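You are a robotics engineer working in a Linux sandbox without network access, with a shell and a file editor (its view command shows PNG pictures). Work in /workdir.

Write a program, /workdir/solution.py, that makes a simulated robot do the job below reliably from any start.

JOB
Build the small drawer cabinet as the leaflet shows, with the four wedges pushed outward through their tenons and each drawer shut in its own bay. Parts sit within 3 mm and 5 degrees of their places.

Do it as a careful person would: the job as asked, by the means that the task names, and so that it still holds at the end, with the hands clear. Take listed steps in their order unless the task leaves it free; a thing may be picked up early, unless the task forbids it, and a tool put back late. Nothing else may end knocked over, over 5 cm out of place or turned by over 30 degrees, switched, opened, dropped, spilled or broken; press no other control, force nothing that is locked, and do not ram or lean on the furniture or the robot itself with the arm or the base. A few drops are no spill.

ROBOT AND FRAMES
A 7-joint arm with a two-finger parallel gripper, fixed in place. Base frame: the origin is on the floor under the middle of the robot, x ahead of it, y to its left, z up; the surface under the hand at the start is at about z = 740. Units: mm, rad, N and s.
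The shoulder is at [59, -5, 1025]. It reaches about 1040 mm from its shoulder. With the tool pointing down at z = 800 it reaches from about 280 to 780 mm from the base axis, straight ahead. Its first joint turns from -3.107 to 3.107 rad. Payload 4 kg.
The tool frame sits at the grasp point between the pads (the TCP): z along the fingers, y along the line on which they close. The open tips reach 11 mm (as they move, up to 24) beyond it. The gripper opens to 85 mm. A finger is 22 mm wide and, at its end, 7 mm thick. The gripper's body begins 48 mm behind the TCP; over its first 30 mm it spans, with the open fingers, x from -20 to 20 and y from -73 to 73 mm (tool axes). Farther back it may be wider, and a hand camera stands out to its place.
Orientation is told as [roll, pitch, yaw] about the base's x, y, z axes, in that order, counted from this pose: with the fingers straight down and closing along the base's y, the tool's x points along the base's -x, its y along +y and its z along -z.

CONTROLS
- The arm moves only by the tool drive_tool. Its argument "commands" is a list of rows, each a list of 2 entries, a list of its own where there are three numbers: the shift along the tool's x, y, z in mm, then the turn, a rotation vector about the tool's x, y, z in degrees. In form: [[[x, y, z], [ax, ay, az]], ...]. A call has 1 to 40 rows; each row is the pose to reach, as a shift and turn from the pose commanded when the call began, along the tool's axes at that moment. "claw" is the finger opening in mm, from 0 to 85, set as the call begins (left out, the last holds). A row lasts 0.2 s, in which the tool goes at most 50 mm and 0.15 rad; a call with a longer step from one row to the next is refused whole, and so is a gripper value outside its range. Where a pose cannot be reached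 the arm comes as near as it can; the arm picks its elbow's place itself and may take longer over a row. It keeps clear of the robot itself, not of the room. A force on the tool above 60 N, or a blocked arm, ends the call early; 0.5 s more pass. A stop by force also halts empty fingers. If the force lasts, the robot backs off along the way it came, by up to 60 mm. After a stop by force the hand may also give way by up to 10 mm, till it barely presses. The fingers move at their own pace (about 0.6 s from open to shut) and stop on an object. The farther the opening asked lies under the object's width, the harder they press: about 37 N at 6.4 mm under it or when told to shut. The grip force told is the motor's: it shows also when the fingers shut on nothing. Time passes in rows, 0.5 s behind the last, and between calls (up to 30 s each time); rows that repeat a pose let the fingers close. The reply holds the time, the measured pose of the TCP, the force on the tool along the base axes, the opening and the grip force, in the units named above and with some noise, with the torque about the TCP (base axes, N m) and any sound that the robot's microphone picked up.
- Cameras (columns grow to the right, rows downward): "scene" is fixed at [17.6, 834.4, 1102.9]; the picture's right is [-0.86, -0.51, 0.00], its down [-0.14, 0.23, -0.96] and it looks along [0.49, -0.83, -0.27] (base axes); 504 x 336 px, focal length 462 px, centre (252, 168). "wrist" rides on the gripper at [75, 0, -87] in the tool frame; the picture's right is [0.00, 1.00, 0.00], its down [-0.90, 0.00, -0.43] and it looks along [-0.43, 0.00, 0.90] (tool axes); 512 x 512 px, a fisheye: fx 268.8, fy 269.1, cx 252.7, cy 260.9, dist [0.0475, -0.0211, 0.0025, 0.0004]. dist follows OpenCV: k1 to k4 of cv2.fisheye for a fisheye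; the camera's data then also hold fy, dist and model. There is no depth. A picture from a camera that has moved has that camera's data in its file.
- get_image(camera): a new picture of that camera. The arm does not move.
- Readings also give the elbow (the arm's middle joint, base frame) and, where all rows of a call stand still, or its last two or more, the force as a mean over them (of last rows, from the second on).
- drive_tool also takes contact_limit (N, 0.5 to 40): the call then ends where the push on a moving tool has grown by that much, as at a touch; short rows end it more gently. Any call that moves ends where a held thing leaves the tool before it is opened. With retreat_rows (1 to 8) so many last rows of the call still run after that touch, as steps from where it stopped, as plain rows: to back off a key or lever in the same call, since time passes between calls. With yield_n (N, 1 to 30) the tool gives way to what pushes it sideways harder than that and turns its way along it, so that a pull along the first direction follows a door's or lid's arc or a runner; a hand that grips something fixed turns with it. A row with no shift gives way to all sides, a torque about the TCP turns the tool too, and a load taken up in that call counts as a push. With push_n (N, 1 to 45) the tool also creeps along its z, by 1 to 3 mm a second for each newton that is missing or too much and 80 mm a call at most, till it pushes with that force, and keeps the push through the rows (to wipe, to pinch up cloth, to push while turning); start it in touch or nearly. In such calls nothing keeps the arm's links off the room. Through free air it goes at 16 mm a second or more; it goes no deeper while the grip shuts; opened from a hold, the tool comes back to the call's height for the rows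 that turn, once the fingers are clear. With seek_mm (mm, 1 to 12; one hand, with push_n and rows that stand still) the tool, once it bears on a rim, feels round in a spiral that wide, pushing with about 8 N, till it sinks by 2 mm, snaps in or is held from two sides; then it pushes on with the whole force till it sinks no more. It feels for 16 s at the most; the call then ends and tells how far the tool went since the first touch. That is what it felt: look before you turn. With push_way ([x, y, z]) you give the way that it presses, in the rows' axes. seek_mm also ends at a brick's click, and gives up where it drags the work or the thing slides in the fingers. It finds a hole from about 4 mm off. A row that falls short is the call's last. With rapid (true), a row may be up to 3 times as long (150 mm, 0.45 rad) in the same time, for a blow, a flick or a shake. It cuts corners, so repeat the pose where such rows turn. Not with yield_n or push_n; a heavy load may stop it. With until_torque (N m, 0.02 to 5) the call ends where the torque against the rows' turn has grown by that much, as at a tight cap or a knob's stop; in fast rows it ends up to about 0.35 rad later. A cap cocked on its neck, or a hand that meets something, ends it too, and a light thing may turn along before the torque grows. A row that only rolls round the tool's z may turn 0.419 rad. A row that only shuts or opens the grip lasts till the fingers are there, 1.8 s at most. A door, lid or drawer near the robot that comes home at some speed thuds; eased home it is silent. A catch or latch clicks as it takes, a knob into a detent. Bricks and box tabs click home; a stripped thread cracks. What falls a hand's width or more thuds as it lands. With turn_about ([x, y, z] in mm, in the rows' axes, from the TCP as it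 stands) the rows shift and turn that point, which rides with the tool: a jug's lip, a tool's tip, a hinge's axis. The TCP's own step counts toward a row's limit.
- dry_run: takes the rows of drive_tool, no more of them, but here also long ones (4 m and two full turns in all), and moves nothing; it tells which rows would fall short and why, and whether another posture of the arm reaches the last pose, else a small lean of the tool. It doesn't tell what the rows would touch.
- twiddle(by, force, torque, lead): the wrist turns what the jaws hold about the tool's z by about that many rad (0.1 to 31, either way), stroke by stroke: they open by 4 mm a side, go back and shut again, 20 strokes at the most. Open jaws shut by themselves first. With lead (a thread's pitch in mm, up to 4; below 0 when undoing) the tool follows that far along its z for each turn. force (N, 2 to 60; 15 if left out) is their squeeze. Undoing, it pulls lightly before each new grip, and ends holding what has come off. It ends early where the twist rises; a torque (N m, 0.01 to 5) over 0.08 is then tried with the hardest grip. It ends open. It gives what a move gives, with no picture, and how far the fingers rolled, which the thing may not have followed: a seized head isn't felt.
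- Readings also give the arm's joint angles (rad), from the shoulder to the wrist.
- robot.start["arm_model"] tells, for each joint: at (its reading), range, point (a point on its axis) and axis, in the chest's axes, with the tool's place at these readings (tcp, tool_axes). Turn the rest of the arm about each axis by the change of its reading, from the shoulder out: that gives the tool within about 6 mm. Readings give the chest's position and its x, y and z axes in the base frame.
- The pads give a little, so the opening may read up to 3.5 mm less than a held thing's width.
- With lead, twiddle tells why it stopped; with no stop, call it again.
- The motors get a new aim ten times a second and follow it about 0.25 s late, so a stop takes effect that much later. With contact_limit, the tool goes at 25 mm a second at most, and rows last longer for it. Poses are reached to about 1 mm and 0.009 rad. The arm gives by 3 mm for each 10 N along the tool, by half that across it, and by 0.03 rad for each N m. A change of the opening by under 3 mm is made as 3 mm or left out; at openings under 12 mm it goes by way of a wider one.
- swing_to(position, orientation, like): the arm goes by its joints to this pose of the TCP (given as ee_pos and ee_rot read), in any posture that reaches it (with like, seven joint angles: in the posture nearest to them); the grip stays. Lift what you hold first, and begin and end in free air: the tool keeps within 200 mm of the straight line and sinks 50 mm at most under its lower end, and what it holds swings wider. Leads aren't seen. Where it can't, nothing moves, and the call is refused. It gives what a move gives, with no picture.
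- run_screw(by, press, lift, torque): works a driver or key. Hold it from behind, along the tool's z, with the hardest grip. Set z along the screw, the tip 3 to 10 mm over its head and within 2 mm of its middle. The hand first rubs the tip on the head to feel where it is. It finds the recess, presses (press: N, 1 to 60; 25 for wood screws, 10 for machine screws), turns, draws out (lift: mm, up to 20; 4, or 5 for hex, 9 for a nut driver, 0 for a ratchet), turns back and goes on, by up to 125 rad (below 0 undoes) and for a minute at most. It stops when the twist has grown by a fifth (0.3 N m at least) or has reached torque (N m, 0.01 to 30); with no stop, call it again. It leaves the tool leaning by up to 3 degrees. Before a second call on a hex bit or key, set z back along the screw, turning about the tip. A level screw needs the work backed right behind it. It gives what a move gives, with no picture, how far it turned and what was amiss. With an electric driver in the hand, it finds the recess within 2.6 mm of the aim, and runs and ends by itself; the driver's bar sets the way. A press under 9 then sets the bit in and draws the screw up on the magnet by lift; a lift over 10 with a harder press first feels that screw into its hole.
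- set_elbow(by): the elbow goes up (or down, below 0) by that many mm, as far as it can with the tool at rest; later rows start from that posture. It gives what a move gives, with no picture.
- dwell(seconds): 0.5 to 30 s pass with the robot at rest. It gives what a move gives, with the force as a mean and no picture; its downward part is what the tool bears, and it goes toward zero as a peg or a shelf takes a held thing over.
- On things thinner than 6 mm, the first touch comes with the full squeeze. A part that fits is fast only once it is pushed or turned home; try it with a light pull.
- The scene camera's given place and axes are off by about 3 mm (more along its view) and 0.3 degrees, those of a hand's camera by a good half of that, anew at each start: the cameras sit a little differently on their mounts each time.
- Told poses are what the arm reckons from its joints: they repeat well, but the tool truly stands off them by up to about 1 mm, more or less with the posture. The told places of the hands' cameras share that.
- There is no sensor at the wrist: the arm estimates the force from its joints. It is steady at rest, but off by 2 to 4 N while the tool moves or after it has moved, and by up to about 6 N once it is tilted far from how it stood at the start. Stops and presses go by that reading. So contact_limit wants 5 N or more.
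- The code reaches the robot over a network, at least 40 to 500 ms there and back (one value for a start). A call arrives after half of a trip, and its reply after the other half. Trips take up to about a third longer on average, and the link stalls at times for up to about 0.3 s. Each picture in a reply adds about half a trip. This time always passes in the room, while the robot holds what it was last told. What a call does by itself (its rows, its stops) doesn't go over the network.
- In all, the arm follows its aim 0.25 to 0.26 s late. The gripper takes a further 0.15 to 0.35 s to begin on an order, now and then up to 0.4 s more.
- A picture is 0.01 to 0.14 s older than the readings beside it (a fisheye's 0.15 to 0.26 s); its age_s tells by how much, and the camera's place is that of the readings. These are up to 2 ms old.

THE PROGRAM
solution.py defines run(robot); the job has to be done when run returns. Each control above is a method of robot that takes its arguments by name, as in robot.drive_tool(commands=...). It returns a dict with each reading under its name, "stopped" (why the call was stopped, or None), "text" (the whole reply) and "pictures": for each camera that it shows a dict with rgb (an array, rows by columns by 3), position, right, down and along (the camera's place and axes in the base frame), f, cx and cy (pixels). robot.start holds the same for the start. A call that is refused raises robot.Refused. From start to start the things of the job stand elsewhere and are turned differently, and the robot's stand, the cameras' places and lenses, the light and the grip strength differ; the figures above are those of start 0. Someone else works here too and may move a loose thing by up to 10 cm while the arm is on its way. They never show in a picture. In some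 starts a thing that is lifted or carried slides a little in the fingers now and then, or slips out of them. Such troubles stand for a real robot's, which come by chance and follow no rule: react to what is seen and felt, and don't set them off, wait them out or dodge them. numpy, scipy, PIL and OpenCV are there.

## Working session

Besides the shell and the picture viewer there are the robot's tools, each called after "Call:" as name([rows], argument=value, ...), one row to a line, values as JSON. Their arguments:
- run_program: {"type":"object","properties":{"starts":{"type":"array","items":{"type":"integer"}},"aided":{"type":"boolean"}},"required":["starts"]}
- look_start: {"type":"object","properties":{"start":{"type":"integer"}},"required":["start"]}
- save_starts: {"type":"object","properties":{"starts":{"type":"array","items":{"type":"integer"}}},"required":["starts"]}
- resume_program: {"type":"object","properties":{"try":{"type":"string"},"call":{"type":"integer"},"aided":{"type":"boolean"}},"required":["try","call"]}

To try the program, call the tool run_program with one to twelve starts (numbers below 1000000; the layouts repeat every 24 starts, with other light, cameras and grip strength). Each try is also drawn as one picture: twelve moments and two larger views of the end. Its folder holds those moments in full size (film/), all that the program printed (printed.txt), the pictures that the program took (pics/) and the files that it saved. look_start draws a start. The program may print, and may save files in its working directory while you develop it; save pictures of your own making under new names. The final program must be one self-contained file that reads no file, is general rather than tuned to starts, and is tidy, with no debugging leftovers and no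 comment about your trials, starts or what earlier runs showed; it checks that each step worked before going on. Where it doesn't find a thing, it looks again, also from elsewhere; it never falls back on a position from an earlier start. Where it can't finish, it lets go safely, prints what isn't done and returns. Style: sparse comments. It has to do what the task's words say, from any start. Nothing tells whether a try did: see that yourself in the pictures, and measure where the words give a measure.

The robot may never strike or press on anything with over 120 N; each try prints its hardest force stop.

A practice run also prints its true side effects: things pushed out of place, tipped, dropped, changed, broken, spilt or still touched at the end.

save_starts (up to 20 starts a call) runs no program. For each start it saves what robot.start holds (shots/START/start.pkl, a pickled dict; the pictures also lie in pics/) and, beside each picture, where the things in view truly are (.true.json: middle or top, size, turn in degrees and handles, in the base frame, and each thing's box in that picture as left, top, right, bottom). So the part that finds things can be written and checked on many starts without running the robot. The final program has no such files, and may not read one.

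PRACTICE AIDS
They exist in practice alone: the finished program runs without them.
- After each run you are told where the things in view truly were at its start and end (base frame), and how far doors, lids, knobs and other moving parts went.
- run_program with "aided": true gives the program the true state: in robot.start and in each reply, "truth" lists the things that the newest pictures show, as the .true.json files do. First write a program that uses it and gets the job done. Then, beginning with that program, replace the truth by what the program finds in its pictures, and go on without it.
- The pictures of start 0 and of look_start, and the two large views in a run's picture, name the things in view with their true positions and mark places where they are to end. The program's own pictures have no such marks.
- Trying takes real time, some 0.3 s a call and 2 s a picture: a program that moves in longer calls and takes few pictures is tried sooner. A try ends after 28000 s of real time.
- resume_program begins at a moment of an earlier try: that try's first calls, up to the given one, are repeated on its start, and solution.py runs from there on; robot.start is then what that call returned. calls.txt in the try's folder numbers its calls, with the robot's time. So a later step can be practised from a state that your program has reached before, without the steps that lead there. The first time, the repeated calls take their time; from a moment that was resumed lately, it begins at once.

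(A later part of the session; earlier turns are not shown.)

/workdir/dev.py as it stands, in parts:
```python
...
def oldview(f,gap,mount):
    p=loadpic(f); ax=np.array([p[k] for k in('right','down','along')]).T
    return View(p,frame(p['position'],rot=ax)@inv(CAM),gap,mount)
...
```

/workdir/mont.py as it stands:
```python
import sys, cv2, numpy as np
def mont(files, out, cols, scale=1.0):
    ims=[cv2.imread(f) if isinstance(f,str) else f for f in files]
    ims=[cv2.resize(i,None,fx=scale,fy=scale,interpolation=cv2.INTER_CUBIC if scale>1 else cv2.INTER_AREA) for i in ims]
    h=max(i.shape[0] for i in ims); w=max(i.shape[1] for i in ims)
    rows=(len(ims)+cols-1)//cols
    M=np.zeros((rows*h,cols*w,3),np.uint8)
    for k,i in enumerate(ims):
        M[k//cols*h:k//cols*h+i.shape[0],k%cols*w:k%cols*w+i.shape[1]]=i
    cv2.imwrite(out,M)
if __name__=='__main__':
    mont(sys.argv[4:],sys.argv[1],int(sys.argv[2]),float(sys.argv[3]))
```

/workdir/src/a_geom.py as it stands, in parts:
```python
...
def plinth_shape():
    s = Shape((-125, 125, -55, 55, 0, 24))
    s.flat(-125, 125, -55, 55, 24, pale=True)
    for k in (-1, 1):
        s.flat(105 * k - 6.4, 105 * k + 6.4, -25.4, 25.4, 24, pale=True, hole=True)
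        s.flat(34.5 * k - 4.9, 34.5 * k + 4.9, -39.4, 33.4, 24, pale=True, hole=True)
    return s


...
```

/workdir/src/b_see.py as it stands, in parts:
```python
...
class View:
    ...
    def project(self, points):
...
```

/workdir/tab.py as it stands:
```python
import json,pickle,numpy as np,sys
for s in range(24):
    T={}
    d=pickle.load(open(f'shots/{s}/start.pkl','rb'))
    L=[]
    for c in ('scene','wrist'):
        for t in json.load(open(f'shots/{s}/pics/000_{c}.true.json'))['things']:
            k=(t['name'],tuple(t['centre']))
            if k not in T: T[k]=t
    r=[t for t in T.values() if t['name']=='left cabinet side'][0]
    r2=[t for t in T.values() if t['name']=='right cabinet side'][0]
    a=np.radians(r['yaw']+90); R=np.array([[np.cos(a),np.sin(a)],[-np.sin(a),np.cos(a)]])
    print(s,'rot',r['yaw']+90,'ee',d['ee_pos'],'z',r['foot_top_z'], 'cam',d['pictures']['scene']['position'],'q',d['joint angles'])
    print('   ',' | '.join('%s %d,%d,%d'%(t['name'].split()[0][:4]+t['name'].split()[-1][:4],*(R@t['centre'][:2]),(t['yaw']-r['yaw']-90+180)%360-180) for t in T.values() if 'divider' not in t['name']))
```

View /workdir/start0/pics/000_scene.png

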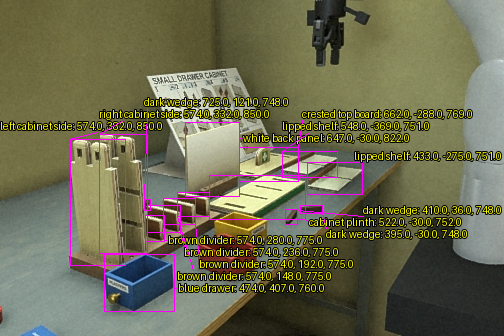

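View /workdir/tmp/leaf.png

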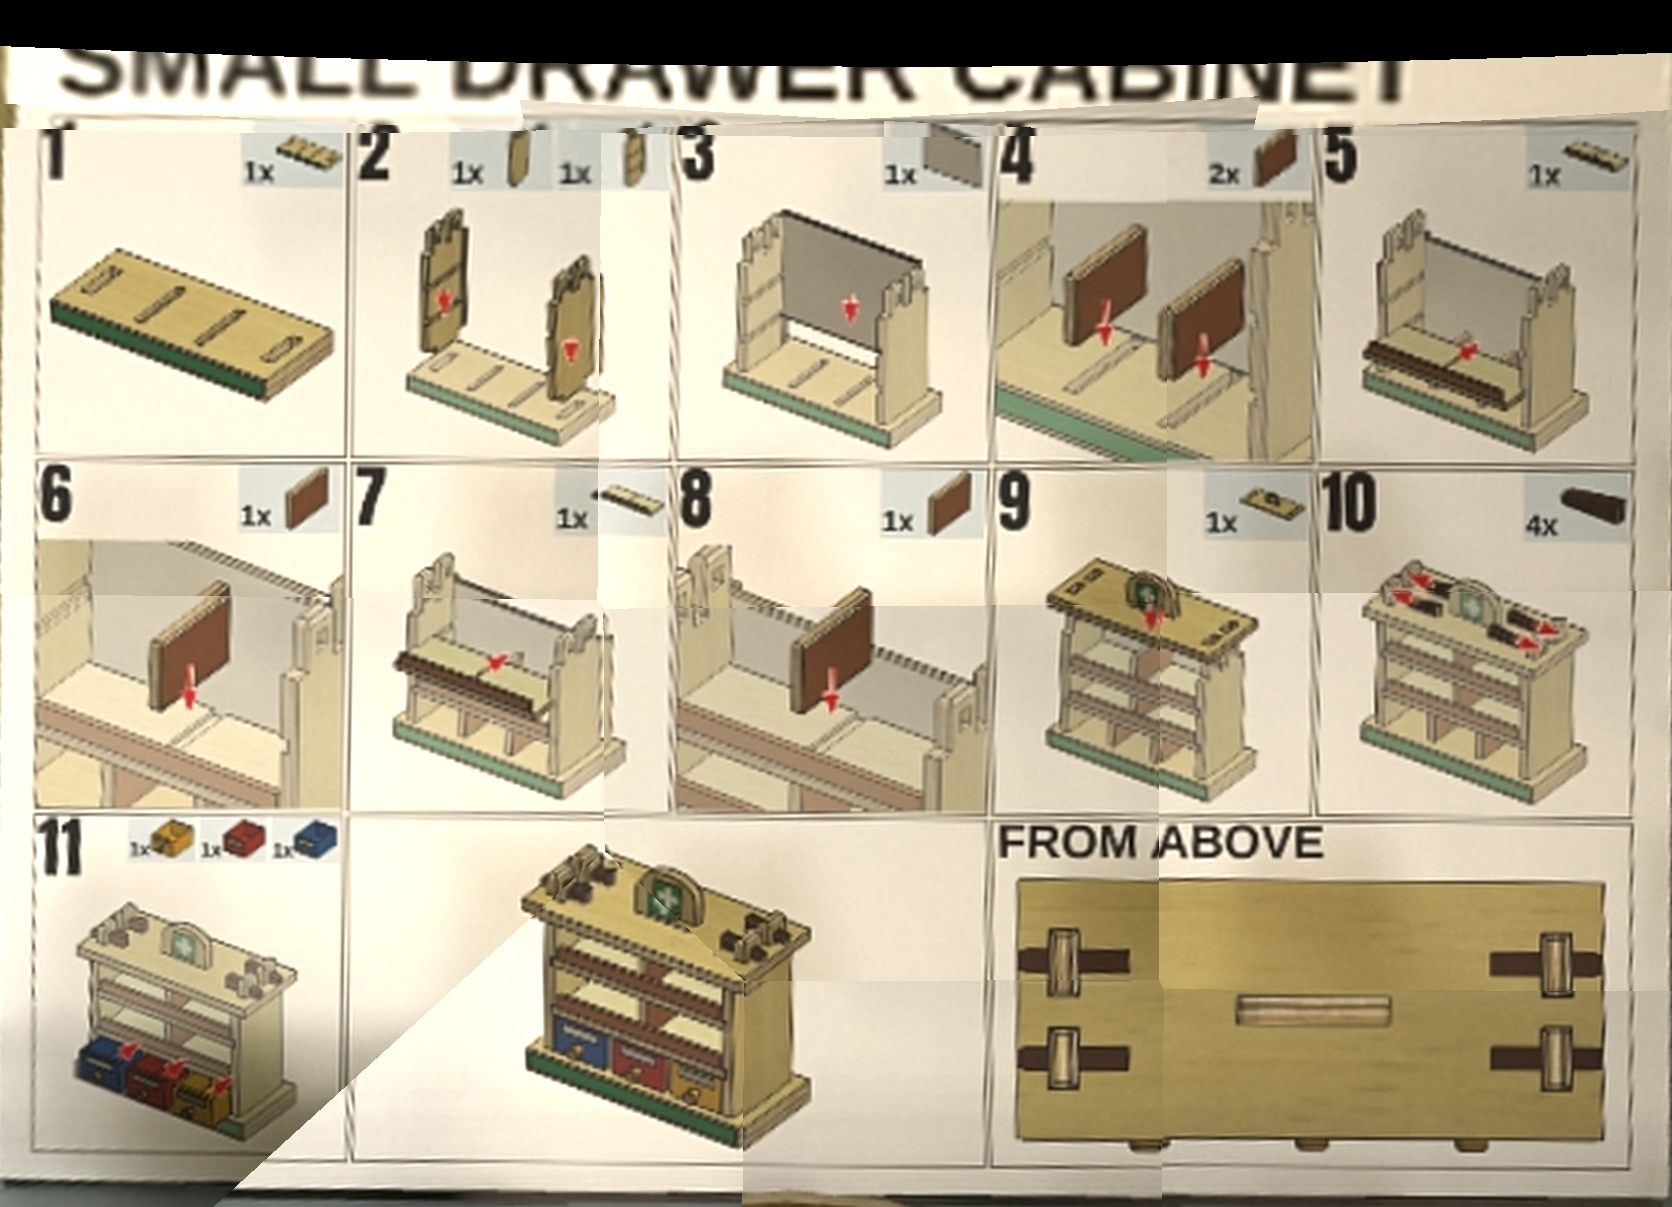

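```bash
cd /workdir; python3 tab.py; cat shots/0/pics/000_scene.true.json | head -c 5000
```

```text
0 rot 0.0 ee [464.6, -262.6, 1046.5] z [749.0, 952.0] cam [  17.6  834.4 1102.9] q [-0.264, 0.44, 0.503, 1.333, -0.209, 1.419, -2.384]
    cabiplin 522,-30,-90 | leftside 574,382,-90 | righside 574,332,-90 | whitpane 647,-30,-90 | lippshel 433,-275,92 | lippshel 548,-369,88 | cresboar 662,-288,-91 | darkwedg 410,36,96 | darkwedg 725,121,-51 | darkwedg 395,-30,23 | darkwedg 600,-9,-88 | bluedraw 474,407,176
1 rot 45.0 ee [454.4, 72.1, 1085.3] z [749.0, 952.0] cam [-394.4  541.1 1160.3] q [-0.583, 0.403, -1.136, 1.464, 0.368, 1.501, 2.595]
    cabiplin 475,-296,-89 | leftside 523,132,-90 | righside 523,82,-90 | whitpane 596,-280,-90 | lippshel 378,-590,-85 | lippshel 482,-558,-90 | cresboar 608,-569,-90 | darkwedg 424,-124,80 | darkwedg 371,-254,-105 | darkwedg 348,-328,3 | darkwedg 349,-442,170 | bluedraw 432,183,-179
2 rot 45.0 ee [400.7, 248.8, 981.8] z [749.0, 952.0] cam [-427.8  666.1 1101.8] q [0.391, 0.353, -0.323, 1.663, 0.12, 1.145, 2.398]
    cabiplin 572,-180,-90 | leftside 623,231,-90 | righside 624,181,-90 | whitpane 697,-179,-90 | lippshel 457,-548,82 | lippshel 579,-442,-90 | cresboar 695,-519,-90 | darkwedg 652,-160,94 | darkwedg 481,-386,-65 | darkwedg 461,-143,-72 | darkwedg 443,-273,-80 | bluedraw 509,274,167
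3 rot 45.0 ee [304.5, 344.2, 1087.4] z [749.0, 952.0] cam [-708.4  354.2 1307.7] q [0.929, 0.265, -0.028, 1.415, 0.007, 1.463, 2.185]
    cabiplin 564,-259,-91 | leftside 573,132,-90 | righside 574,82,-90 | whitpane 647,-279,-90 | lippshel 418,-653,101 | lippshel 557,-564,-88 | cresboar 703,-593,-83 | darkwedg 441,-324,104 | darkwedg 385,-283,-129 | darkwedg 400,-498,102 | bluedraw 400,111,109 | reddraw 439,13,-80
4 rot 45.0 ee [370.5, 361.2, 995.4] z [749.0, 952.0] cam [-333.8  293.1 1268.6] q [0.777, 0.443, -0.124, 1.457, 0.056, 1.243, 2.234]
    cabiplin 596,-271,83 | leftside 673,132,-90 | righside 674,82,-90 | whitpane 746,-280,-90 | lippshel 516,-552,-99 | lippshel 642,-558,-89 | cresboar 758,-569,-90 | darkwedg 490,-263,-107 | darkwedg 690,-348,91 | darkwedg 482,-368,115 | bluedraw 524,125,-161 | reddraw 528,19,91
5 rot 45.0 ee [426.4, 59.1, 1072.7] z [749.0, 952.0] cam [-763.9  807.5 1238.3] q [-0.78, 0.44, -1.384, 1.585, 0.435, 1.478, 2.515]
    cabiplin 584,-240,-106 | leftside 624,181,-90 | righside 624,132,-90 | whitpane 696,-229,-90 | lippshel 482,-511,-90 | lippshel 580,-506,-90 | cresboar 700,-571,-87 | darkwedg 401,-339,-83 | darkwedg 441,-267,-113 | darkwedg 458,-149,-158 | bluedraw 535,265,4 | reddraw 492,130,-146
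6 rot 45.0 ee [268.6, 325.6, 1051.6] z [749.0, 952.0] cam [-437.5  503.2 1210.7] q [0.956, 0.197, -0.052, 1.62, 0.01, 1.325, 2.133]
    cabiplin 570,-208,-83 | leftside 623,231,-90 | righside 624,181,-90 | whitpane 697,-179,-90 | lippshel 459,-461,-92 | lippshel 579,-528,-78 | cresboar 719,-538,90 | darkwedg 766,-38,63 | darkwedg 449,-277,-103 | darkwedg 456,-159,83 | bluedraw 485,266,-132 | reddraw 502,98,-85
7 rot 45.0 ee [102.6, 447.9, 1027.3] z [749.0, 952.0] cam [-898.2  914.5 1442.8] q [1.477, 0.354, 0.003, 1.482, 0.0, 1.302, 1.669]
    cabiplin 434,9,96 | leftside 523,432,-90 | righside 523,382,-90 | whitpane 596,19,-90 | lippshel 376,-274,-91 | lippshel 493,-264,-94 | cresboar 634,-286,-98 | darkwedg 388,189,-149 | darkwedg 318,252,87 | darkwedg 337,55,-73 | darkwedg 526,-111,-79 | bluedraw 354,494,-155
8 rot 45.0 ee [256.0, 422.8, 1044.4] z [749.0, 952.0] cam [-541.7  451.8 1175.7] q [1.14, 0.382, 0.009, 1.384, -0.003, 1.372, 2.011]
    cabiplin 576,-226,-92 | leftside 623,182,-90 | righside 624,132,-90 | whitpane 696,-229,-90 | lippshel 481,-498,-94 | lippshel 591,-504,-86 | cresboar 746,-506,-107 | darkwedg 478,-120,166 | darkwedg 405,-472,70 | darkwedg 480,-284,54 | darkwedg 417,-286,-98 | bluedraw 507,268,-159
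9 rot 45.0 ee [541.4, 49.5, 991.7] z [749.0, 952.0] cam [-870.9  508.6 1265.5] q [-0.433, 0.632, -0.941, 1.419, 0.513, 1.347, 2.618]
    cabiplin 579,-135,-89 | leftside 624,282,-90 | righside 623,231,-90 | whitpane 697,-130,-90 | lippshel 467,-417,-79 | lippshel 596,-412,-85 | cresboar 721,-376,-91 | darkwedg 490,248,-178 | darkwedg 473,-205,40 | darkwedg 447,160,36 | darkwedg 487,-106,55 | bluedraw 775,202,-41
10 rot 45.0 ee [440.3, -133.4, 1086.1] z [749.0, 952.0] cam [-414.4  312.3 1271.5] q [-0.017, 0.222, 0.417, 1.492, -0.091, 1.447, -2.707]
    cabiplin 577,-272,-87 | leftside 624,132,-90 | righside 623,82,-90 | whitpane 697,-280,-90 | lippshel 473,-558,-90 | lippshel 569,-564,-91 | cresboar 700,-636,-93 | darkwedg 473,-289,120 | darkwedg 420,-356,-81 | darkwedg 648,-444,-86 | darkwedg 427,-195,11 | bluedraw 474,161,-79
11 rot 45.0 ee [459.1, 24.4, 1062.6] z [749.0, 952.0] cam [-749.1  331.2 1366.2] q [-0.789, 0.74, -1.656, 1.525, 0.742, 1.66, 2.327]
    cabiplin 592,-214,-91 | leftside 623,182,-90 | righside 624,132,-90 | whitpane 696,-229,-90 | lippshel 468,-523,-82 | lippshel 594,-511,-91 | cresboar 735,-586,92 | darkwedg 518,53,159 | darkwedg 492,-371,140 | darkwedg 483,-220,2 | bluedraw 491,229,-83 | reddraw 769,-28,-69
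12 rot 45.0 ee [536.2, 87.8, 1002.2] z [749.0, 952.0] cam [-423.   677.5 1238.4] q [-0.36, 0.63, -0.965, 1.393, 0.517, 1.382, 2.534]
    cabiplin 502,-187,-87 | leftside 574,231,-90 | righside 574,182,-90 | whitpane 647,-180,-90 | lippshel 416,-481,-97 | lippshel 538,-497,-87 | cresboar 666,-429,-93 | darkwedg 823,11,124 | darkwedg 403,-194,-104 | darkwedg 400,-321,175 | bluedraw 705,302,102 | reddraw 429,132,26
13 rot 45.0 ee [293.2, 354.7, 1012.3] z [749.0, 952.0] cam [-2336.4   578.1  1530.1] q [0.984, 0.307, -0.003, 1.6, 0.002, 1.232, 2.154]
    cabiplin 586,-146,-96 | leftside 624,282,-90 | righside 623,231,-90 | whitpane 697,-130,-90 | lippshel 480,-416,-88 | lippshel 582,-408,-90 | cresboar 698,-435,-92 | darkwedg 480,0,-140 | darkwedg 466,60,59 | darkwedg 472,-128,97 | bluedraw 497,142,90 | reddraw 517,374,81
14 rot 45.0 ee [457.3, 49.9, 1088.2] z [749.0, 952.0] cam [-376.1  490.8 1303. ] q [-0.724, 0.651, -1.581, 1.456, 0.656, 1.667, 2.358]
    cabiplin 581,-217,-92 | leftside 623,182,-90 | righside 624,132,-90 | whitpane 696,-229,-90 | lippshel 485,-524,-89 | lippshel 584,-558,-91 | cresboar 707,-545,-87 | darkwedg 456,-119,147 | darkwedg 452,65,112 | darkwedg 439,-297,-165 | darkwedg 579,-378,-168 | bluedraw 491,231,79
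15 rot 45.0 ee [483.1, 67.4, 1080.9] z [749.0, 952.0] cam [-211.3  614.9 1227.4] q [-0.499, 0.449, -1.033, 1.393, 0.382, 1.51, 2.628]
    cabiplin 487,-294,-87 | leftside 523,132,-90 | righside 523,82,-90 | whitpane 596,-280,-90 | lippshel 355,-620,95 | lippshel 480,-591,-90 | cresboar 644,-588,-97 | darkwedg 453,60,91 | darkwedg 393,-281,-96 | darkwedg 328,-188,129 | darkwedg 360,-418,-115 | bluedraw 694,-224,33
16 rot 45.0 ee [458.8, 36.6, 1021.0] z [749.0, 952.0] cam [-696.6  509.4 1375.5] q [2.292, -0.717, 1.536, 1.684, 0.721, 1.506, 2.32]
    cabiplin 593,-229,-92 | leftside 673,181,-90 | righside 673,132,-90 | whitpane 747,-229,-90 | lippshel 505,-491,79 | lippshel 627,-480,-91 | cresboar 778,-533,-102 | darkwedg 700,-139,-130 | darkwedg 501,-33,86 | darkwedg 477,-123,-105 | darkwedg 564,-43,162 | bluedraw 550,209,13
17 rot 45.0 ee [304.6, 345.1, 1072.8] z [749.0, 952.0] cam [-544.9  381.4 1077.2] q [0.925, 0.271, -0.031, 1.454, 0.005, 1.417, 2.18]
    cabiplin 556,-197,-88 | leftside 623,231,-90 | righside 623,182,-90 | whitpane 697,-179,-90 | lippshel 458,-446,-94 | lippshel 577,-490,-82 | cresboar 732,-438,-83 | darkwedg 449,-57,-2 | darkwedg 489,2,165 | darkwedg 434,-137,77 | bluedraw 595,304,-48 | reddraw 481,98,72
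18 rot 45.0 ee [336.3, 313.6, 1088.9] z [749.0, 952.0] cam [-785.5  401.2 1260.5] q [0.81, 0.255, -0.047, 1.424, 0.012, 1.463, 2.286]
    cabiplin 554,-335,-89 | leftside 574,82,-90 | righside 574,32,-90 | whitpane 647,-330,-90 | lippshel 435,-610,-90 | lippshel 543,-645,-88 | cresboar 692,-596,-89 | darkwedg 435,-111,21 | darkwedg 461,-451,62 | darkwedg 398,-258,47 | bluedraw 417,41,-67 | reddraw 487,168,-51
19 rot 45.0 ee [461.3, 269.7, 1064.4] z [749.0, 952.0] cam [-520.7  744.3 1339.1] q [0.407, 0.438, -0.3, 1.257, 0.127, 1.464, 2.449]
    cabiplin 643,-159,-76 | leftside 673,232,-90 | righside 673,181,-90 | whitpane 746,-179,-90 | lippshel 515,-490,-92 | lippshel 635,-470,-93 | cresboar 755,-511,-89 | darkwedg 509,-55,46 | darkwedg 515,-144,-72 | darkwedg 514,-209,-41 | darkwedg 502,-272,-110 | bluedraw 943,-86,66
20 rot 45.0 ee [86.5, 451.4, 1004.1] z [749.0, 952.0] cam [-1160.8   725.2  1196. ] q [1.47, 0.38, -0.058, 1.524, 0.023, 1.239, 1.611]
    cabiplin 583,-180,-88 | leftside 623,231,-90 | righside 623,182,-90 | whitpane 697,-179,-90 | lippshel 473,-458,-90 | lippshel 585,-452,-95 | cresboar 724,-463,-99 | darkwedg 414,-96,-104 | darkwedg 482,-64,117 | darkwedg 463,-195,29 | bluedraw 513,299,-72 | reddraw 492,125,55
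21 rot 45.0 ee [321.3, 316.7, 1058.5] z [749.0, 952.0] cam [-365.9  483.3 1173.4] q [0.829, 0.25, -0.063, 1.527, 0.016, 1.365, 2.248]
    cabiplin 622,-280,-90 | leftside 673,132,-90 | righside 674,82,-90 | whitpane 746,-280,-90 | lippshel 511,-566,82 | lippshel 635,-543,-94 | cresboar 754,-598,-90 | darkwedg 861,-196,134 | darkwedg 533,-293,108 | darkwedg 704,-289,-93 | darkwedg 494,-370,122 | bluedraw 551,162,42
22 rot 45.0 ee [459.6, 16.7, 1032.0] z [749.0, 952.0] cam [-718.   684.  1413.6] q [-0.724, 0.445, -1.126, 1.606, 0.41, 1.353, 2.686]
    cabiplin 548,-250,-90 | leftside 574,182,-90 | righside 573,132,-90 | whitpane 647,-229,-90 | lippshel 426,-552,-84 | lippshel 532,-508,-90 | cresboar 649,-529,-90 | darkwedg 391,-280,-116 | darkwedg 409,-94,-98 | darkwedg 400,-185,-146 | darkwedg 390,-405,-96 | bluedraw 421,7,-124
23 rot 45.0 ee [446.4, 108.8, 1046.6] z [749.0, 952.0] cam [-370.   350.9 1295. ] q [-0.482, 0.429, -1.114, 1.566, 0.393, 1.391, 2.475]
    cabiplin 574,-234,93 | leftside 673,181,-90 | righside 673,132,-90 | whitpane 747,-229,-90 | lippshel 535,-509,-90 | lippshel 632,-509,-90 | cresboar 764,-569,97 | darkwedg 470,-103,156 | darkwedg 572,57,-61 | darkwedg 679,-239,-47 | darkwedg 685,-358,38 | bluedraw 822,211,23
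{"time_s": 0.0, "things": [{"name": "cabinet plinth", "centre": [522.0, -30.0, 752.0], "size": [250.0, 110.0, 24.0], "yaw": -90.0, "tilt": 0, "foot_top_z": [740.0, 764.0], "box": [209, 175, 305, 219]}, {"name": "left cabinet side", "centre": [574.0, 382.0, 850.0], "size": [12.0, 90.0, 203.0], "yaw": -90.0, "tilt": 0, "foot_top_z": [749.0, 952.0], "box": [70, 139, 125, 265]}, {"name": "right cabinet side", "centre": [574.0, 332.0, 850.0], "size": [12.0, 90.0, 203.0], "yaw": -90.0, "tilt": 0, "foot_top_z": [749.0, 952.0], "box": [99, 134, 147, 253]}, {"name": "white back panel", "centre": [647.0, -30.0, 822.0], "size": [207.0, 6.0, 151.0], "yaw": -90.0, "tilt": 0, "foot_top_z": [746.0, 897.0], "box": [185, 122, 239, 196]}, {"name": "brown divider", "centre": [574.0, 280.0, 775.0], "size": [9.0, 72.0, 49.0], "yaw": -90.0, "tilt": 0, "foot_top_z": [750.0, 799.0], "box": [145, 215, 164, 241]}, {"name": "brown divider", "centre": [574.0, 236.0, 775.0], "size": [9.0, 72.0, 49.0], "yaw": -90.0, "tilt": 0, "foot_top_z": [750.0, 799.0], "box": [147, 205, 180, 232]}, {"name": "brown divider", "centre": [574.0, 192.0, 775.0], "size": [9.0, 72.0, 49.0], "yaw": -90.0, "tilt": 0, "foot_top_z": [750.0, 799.0], "box": [163, 198, 195, 224]}, {"name": "brown divider", "centre": [574.0, 148.0, 775.0], "size": [9.0, 72.0, 49.0], "yaw": -90.0, "tilt": 0, "foot_top_z": [750.0, 799.0], "box": [177, 192, 209, 216]}, {"name": "lipped shelf", "centre": [433.0, -275.0, 751.0], "size": [207.0, 78.0, 23.0], "yaw": 92.0, "tilt": 0, "foot_top_z": [740.0, 763.0], "box": [307, 162, 362, 194]}, {"name": "lipped shelf", "centre": [548.0, -369.0, 751.0], "size": [207.0, 78.0, 23.0], "yaw": 88.0, "tilt": 0, "foot_top_z": [740.0, 763.0], "box": [282, 151, 337, 177]}, {"name": "crested top board", "centre": [662.0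, -288.0, 769.0], "size": [250.0, 110.0, 58.0], "yaw": -91.0, "tilt": 0, "foot_top_z": [740.0, 798.0], "box": [239, 147, 298, 181]}, {"name": "dark wedge", "centre": [410.0, 36.0, 748.0], "size": [48.0, 10.0, 16.0], "yaw": 96.0, "tilt": 0, "foot_top_z": [740.0, 756.0], "box": [285, 209, 297, 224]}, {"name": "dark wedge", "centre": [725.0, 121.0, 748.0], "size": [48.0, 10.0, 16.0], "yaw": -51.0, "tilt": 0, "foot_top_z": [740.0, 756.0], "box": [144, 199, 150, 210]}, {"name": "dark wedge", "centre": [395.0, -30.0, 748.0], "size": [48.0, 10.0, 16.0], "yaw": 23.0, "tilt": 0, "foot_top_z": [740.0, 756.0], "box": [300, 205, 322, 213]}, {"name": "dark wedge", "centre": [600.0, -9.0, 748.0], "size": [48.0, 10.0, 16.0], "yaw": -88.0, "tilt": 0, "foot_top_z": [740.0, 756.0]}, {"name": "blue drawer", "centre": [474.0, 407.0, 760.0], "size": [58.0, 94.0, 40.0], "yaw": 176.0, "tilt": 0, "foot_top_z": [740.0, 780.0], "box": [104, 254, 174, 311]}]}
```

```bash
cd /workdir; ls runs/005_start0/pics/*.png | tr '\n' ' '; sed -i 's/-39.4, 33.4/-38.9, 33.9/' src/a_geom.py; P=runs/005_start0/pics; python3 mont.py tmp/a.png 4 0.85 $P/0{43,47,50,54,57,62,66}_wrist.png $P/1{10,13,18,22}_wrist.png $P/070_wrist.png
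```

```text
runs/005_start0/pics/000_scene.png runs/005_start0/pics/000_wrist.png runs/005_start0/pics/003_wrist.png runs/005_start0/pics/007_wrist.png runs/005_start0/pics/011_wrist.png runs/005_start0/pics/015_wrist.png runs/005_start0/pics/019_wrist.png runs/005_start0/pics/024_wrist.png runs/005_start0/pics/027_wrist.png runs/005_start0/pics/031_wrist.png runs/005_start0/pics/034_wrist.png runs/005_start0/pics/040_wrist.png runs/005_start0/pics/043_wrist.png runs/005_start0/pics/047_wrist.png runs/005_start0/pics/050_wrist.png runs/005_start0/pics/054_wrist.png runs/005_start0/pics/057_wrist.png runs/005_start0/pics/062_wrist.png runs/005_start0/pics/066_wrist.png runs/005_start0/pics/070_wrist.png runs/005_start0/pics/073_wrist.png runs/005_start0/pics/077_wrist.png runs/005_start0/pics/080_wrist.png runs/005_start0/pics/084_wrist.png runs/005_start0/pics/087_wrist.png runs/005_start0/pics/091_wrist.png runs/005_start0/pics/100_wrist.png runs/005_start0/pics/103_wrist.png runs/005_start0/pics/110_wrist.png runs/005_start0/pics/113_wrist.png runs/005_start0/pics/118_wrist.png runs/005_start0/pics/122_wrist.png 
```

View /workdir/tmp/a.png

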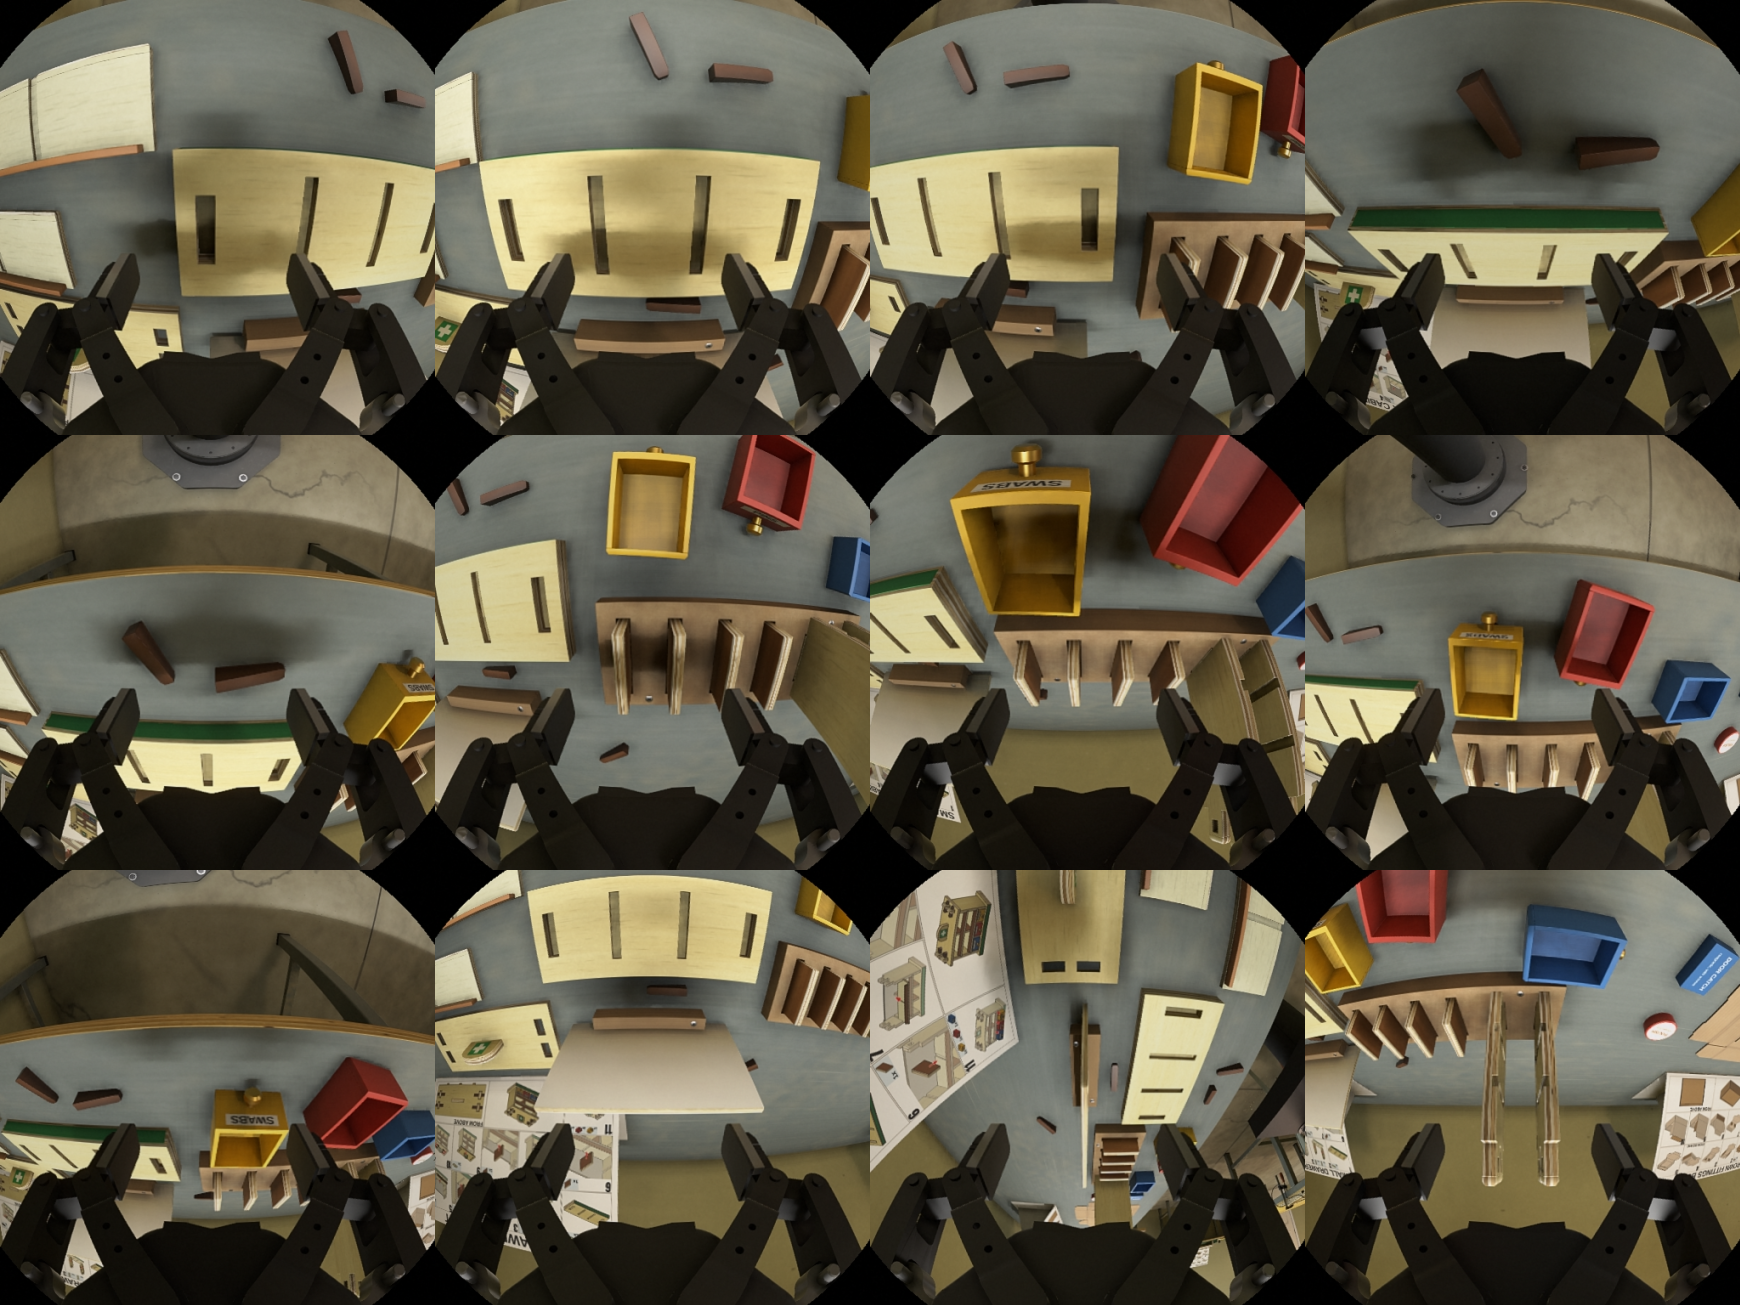

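```bash
cd /workdir; cat >> dev.py <<'E'
def orth(view,o,u,v,ur,vr,S=6,tick=10,gain=1.0):
    o,u,v=[np.array(a,float) for a in (o,u,v)]
    U,V=np.meshgrid(np.arange(ur[0]*S,ur[1]*S)/S,np.arange(vr[0]*S,vr[1]*S)/S)
    uv=view.project(o+U[...,None]*u+V[...,None]*v).astype(np.float32)
    im=cv2.remap(view.rgb[:,:,::-1],uv[...,0],uv[...,1],cv2.INTER_CUBIC)
    im=np.clip(255*(np.clip(im,0,255)/255.)**(1/gain),0,255).astype(np.uint8).copy()
    for a in range(int(np.ceil(ur[0]/tick))*tick,int(ur[1]),tick):
        x=int((a-ur[0])*S); cv2.putText(im,str(a),(x-10,12),0,0.4,(255,255,0),1)
        for b in range(int(np.ceil(vr[0]/tick))*tick,int(vr[1]),tick):
            y=int((b-vr[0])*S); cv2.drawMarker(im,(x,y),(255,0,255),0,5,1)
    for b in range(int(np.ceil(vr[0]/tick))*tick,int(vr[1]),tick):
        cv2.putText(im,str(b),(0,int((b-vr[0])*S)+4),0,0.4,(255,255,0),1)
    return im
E
cat > tmp/m1.py <<'E'
exec(open('/workdir/dev.py').read())
M=np.load('tmp/mount0.npy')
V=lambda n,g=85:oldview(f'runs/005_start0/pics/{n:03d}_wrist.png',g,M)
ims=[orth(V(62),(574,250,759.3),(0,1,0),(1,0,0),(-160,170),(-80,80),S=3,gain=1.4),
orth(V(70),(574,250,759.3),(0,1,0),(1,0,0),(-160,170),(-80,80),S=3,gain=1.4),
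orth(V(50),(574,250,759.3),(0,1,0),(1,0,0),(-160,170),(-80,80),S=3,gain=1.4),
orth(V(66),(574,250,759.3),(0,1,0),(1,0,0),(-160,170),(-80,80),S=3,gain=1.4),
orth(V(118),(647,-30,763),(0,1,0),(1,0,0),(-165,165),(-80,80),S=3,gain=1.4),
orth(V(122),(647,-30,763),(0,1,0),(1,0,0),(-165,165),(-80,80),S=3,gain=1.4)]
mont(ims,'tmp/a.png',2)
E
python3 tmp/m1.py
```

```text
(no output)
```

View /workdir/tmp/a.png

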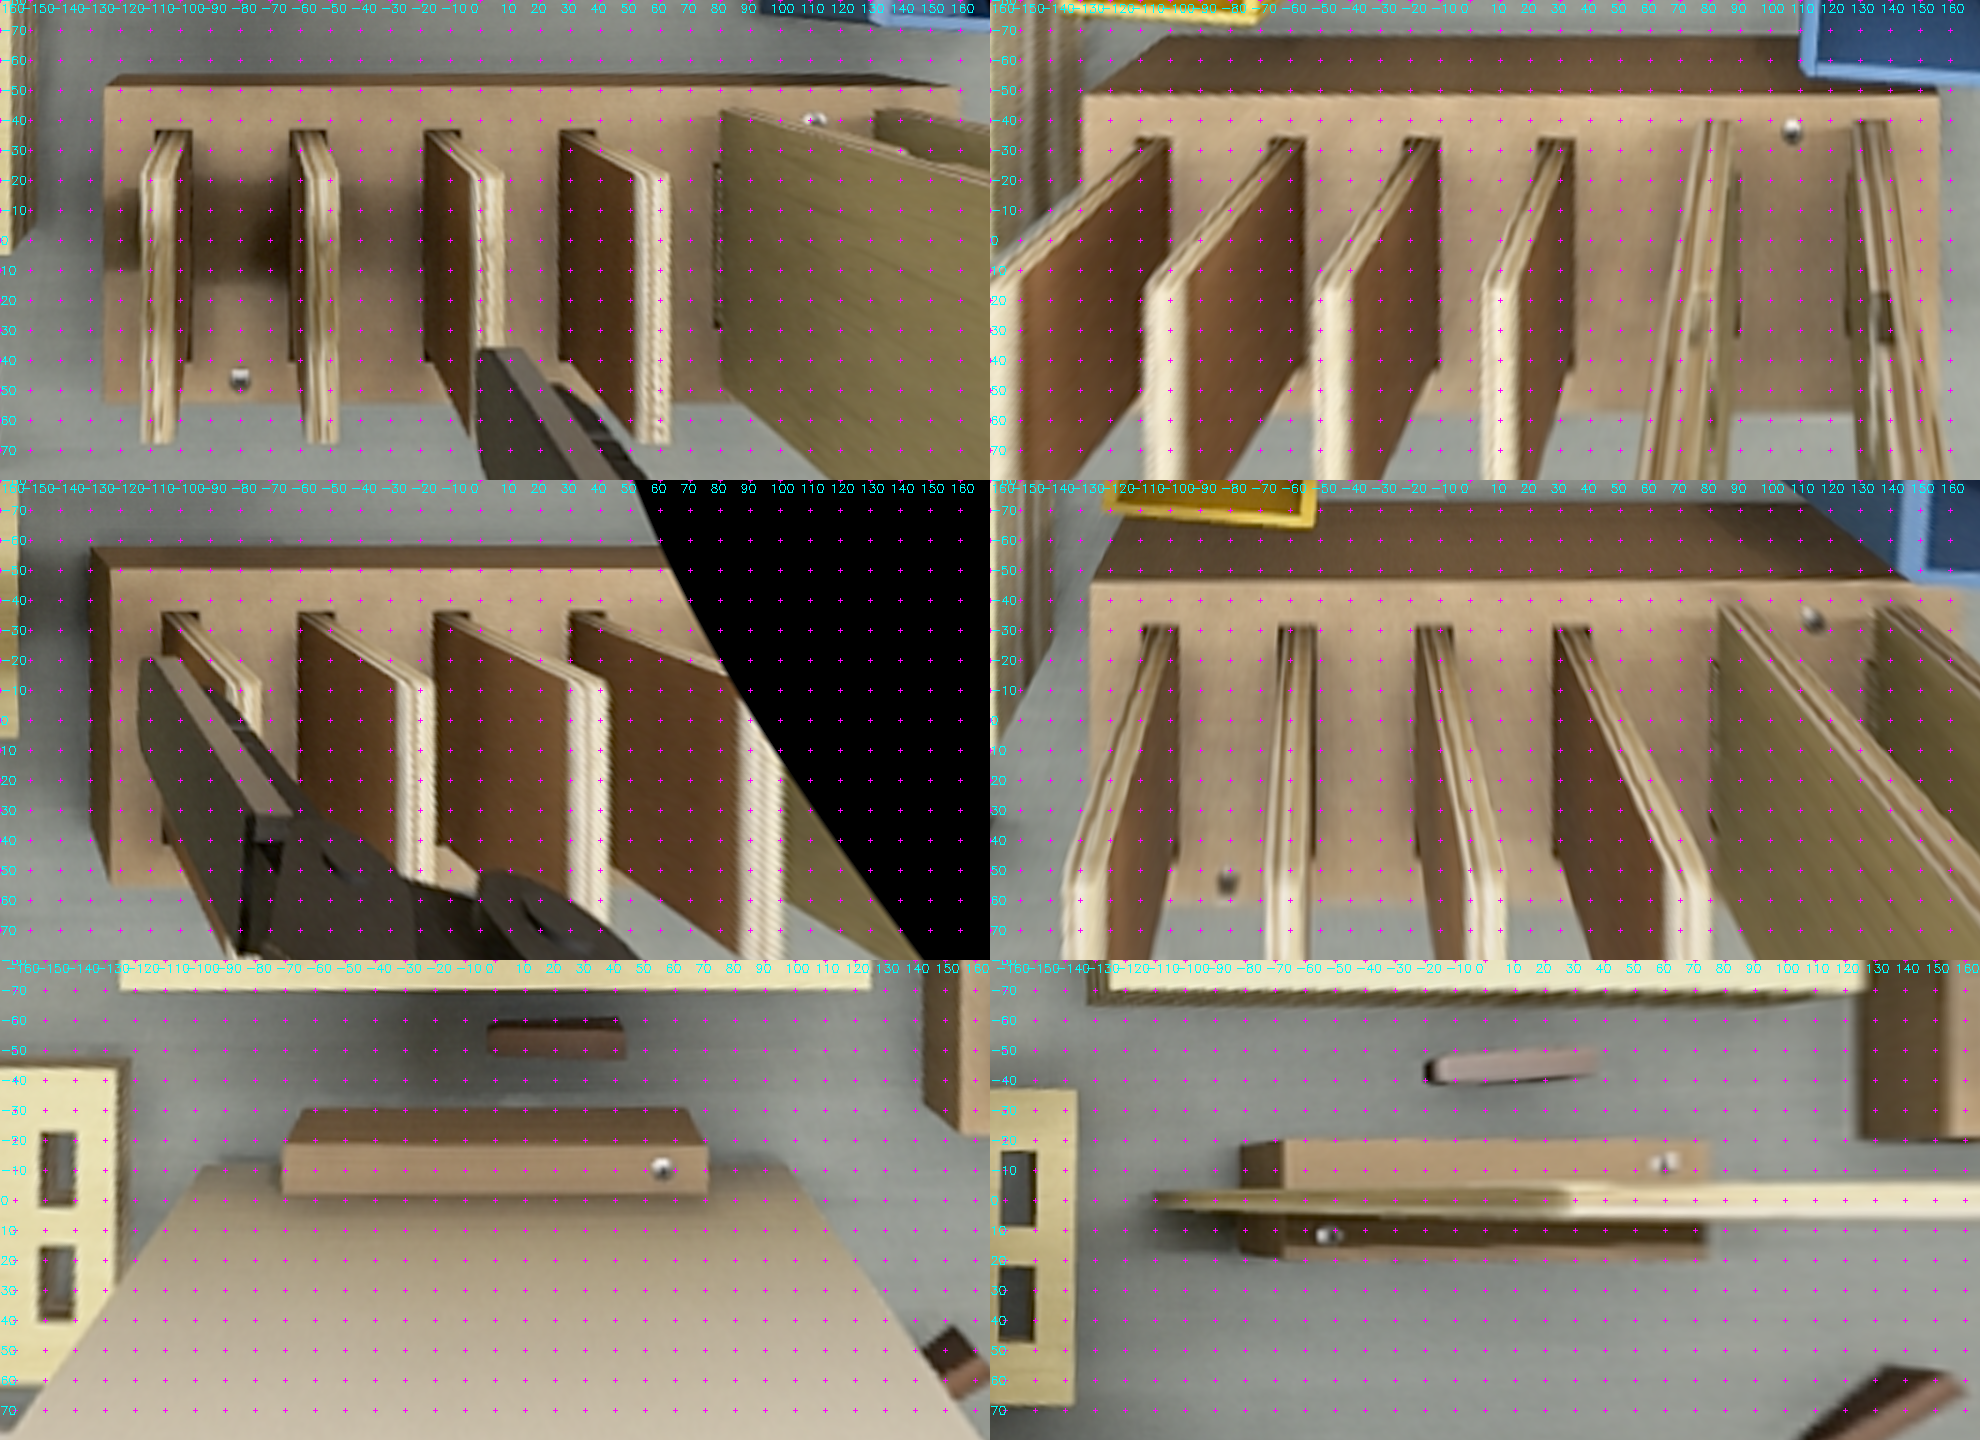

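```bash
cd /workdir; cat > tmp/m1.py <<'E'
exec(open('/workdir/dev.py').read())
M=np.load('tmp/mount0.npy')
V=lambda n,g=85:oldview(f'runs/005_start0/pics/{n:03d}_wrist.png',g,M)
ims=[orth(V(n),(574,265,763.3),(0,1,0),(1,0,0),(-150,150),(-65,65),S=3,gain=1.4) for n in (62,70)]
ims+=[orth(V(n),(460,180,779.3),(0,1,0),(1,0,0),(-80,70),(-70,60),S=6,gain=1.4) for n in (62,50,66,110)]
mont(ims,'tmp/a.png',2)
E
python3 tmp/m1.py
```

```text
(no output)
```

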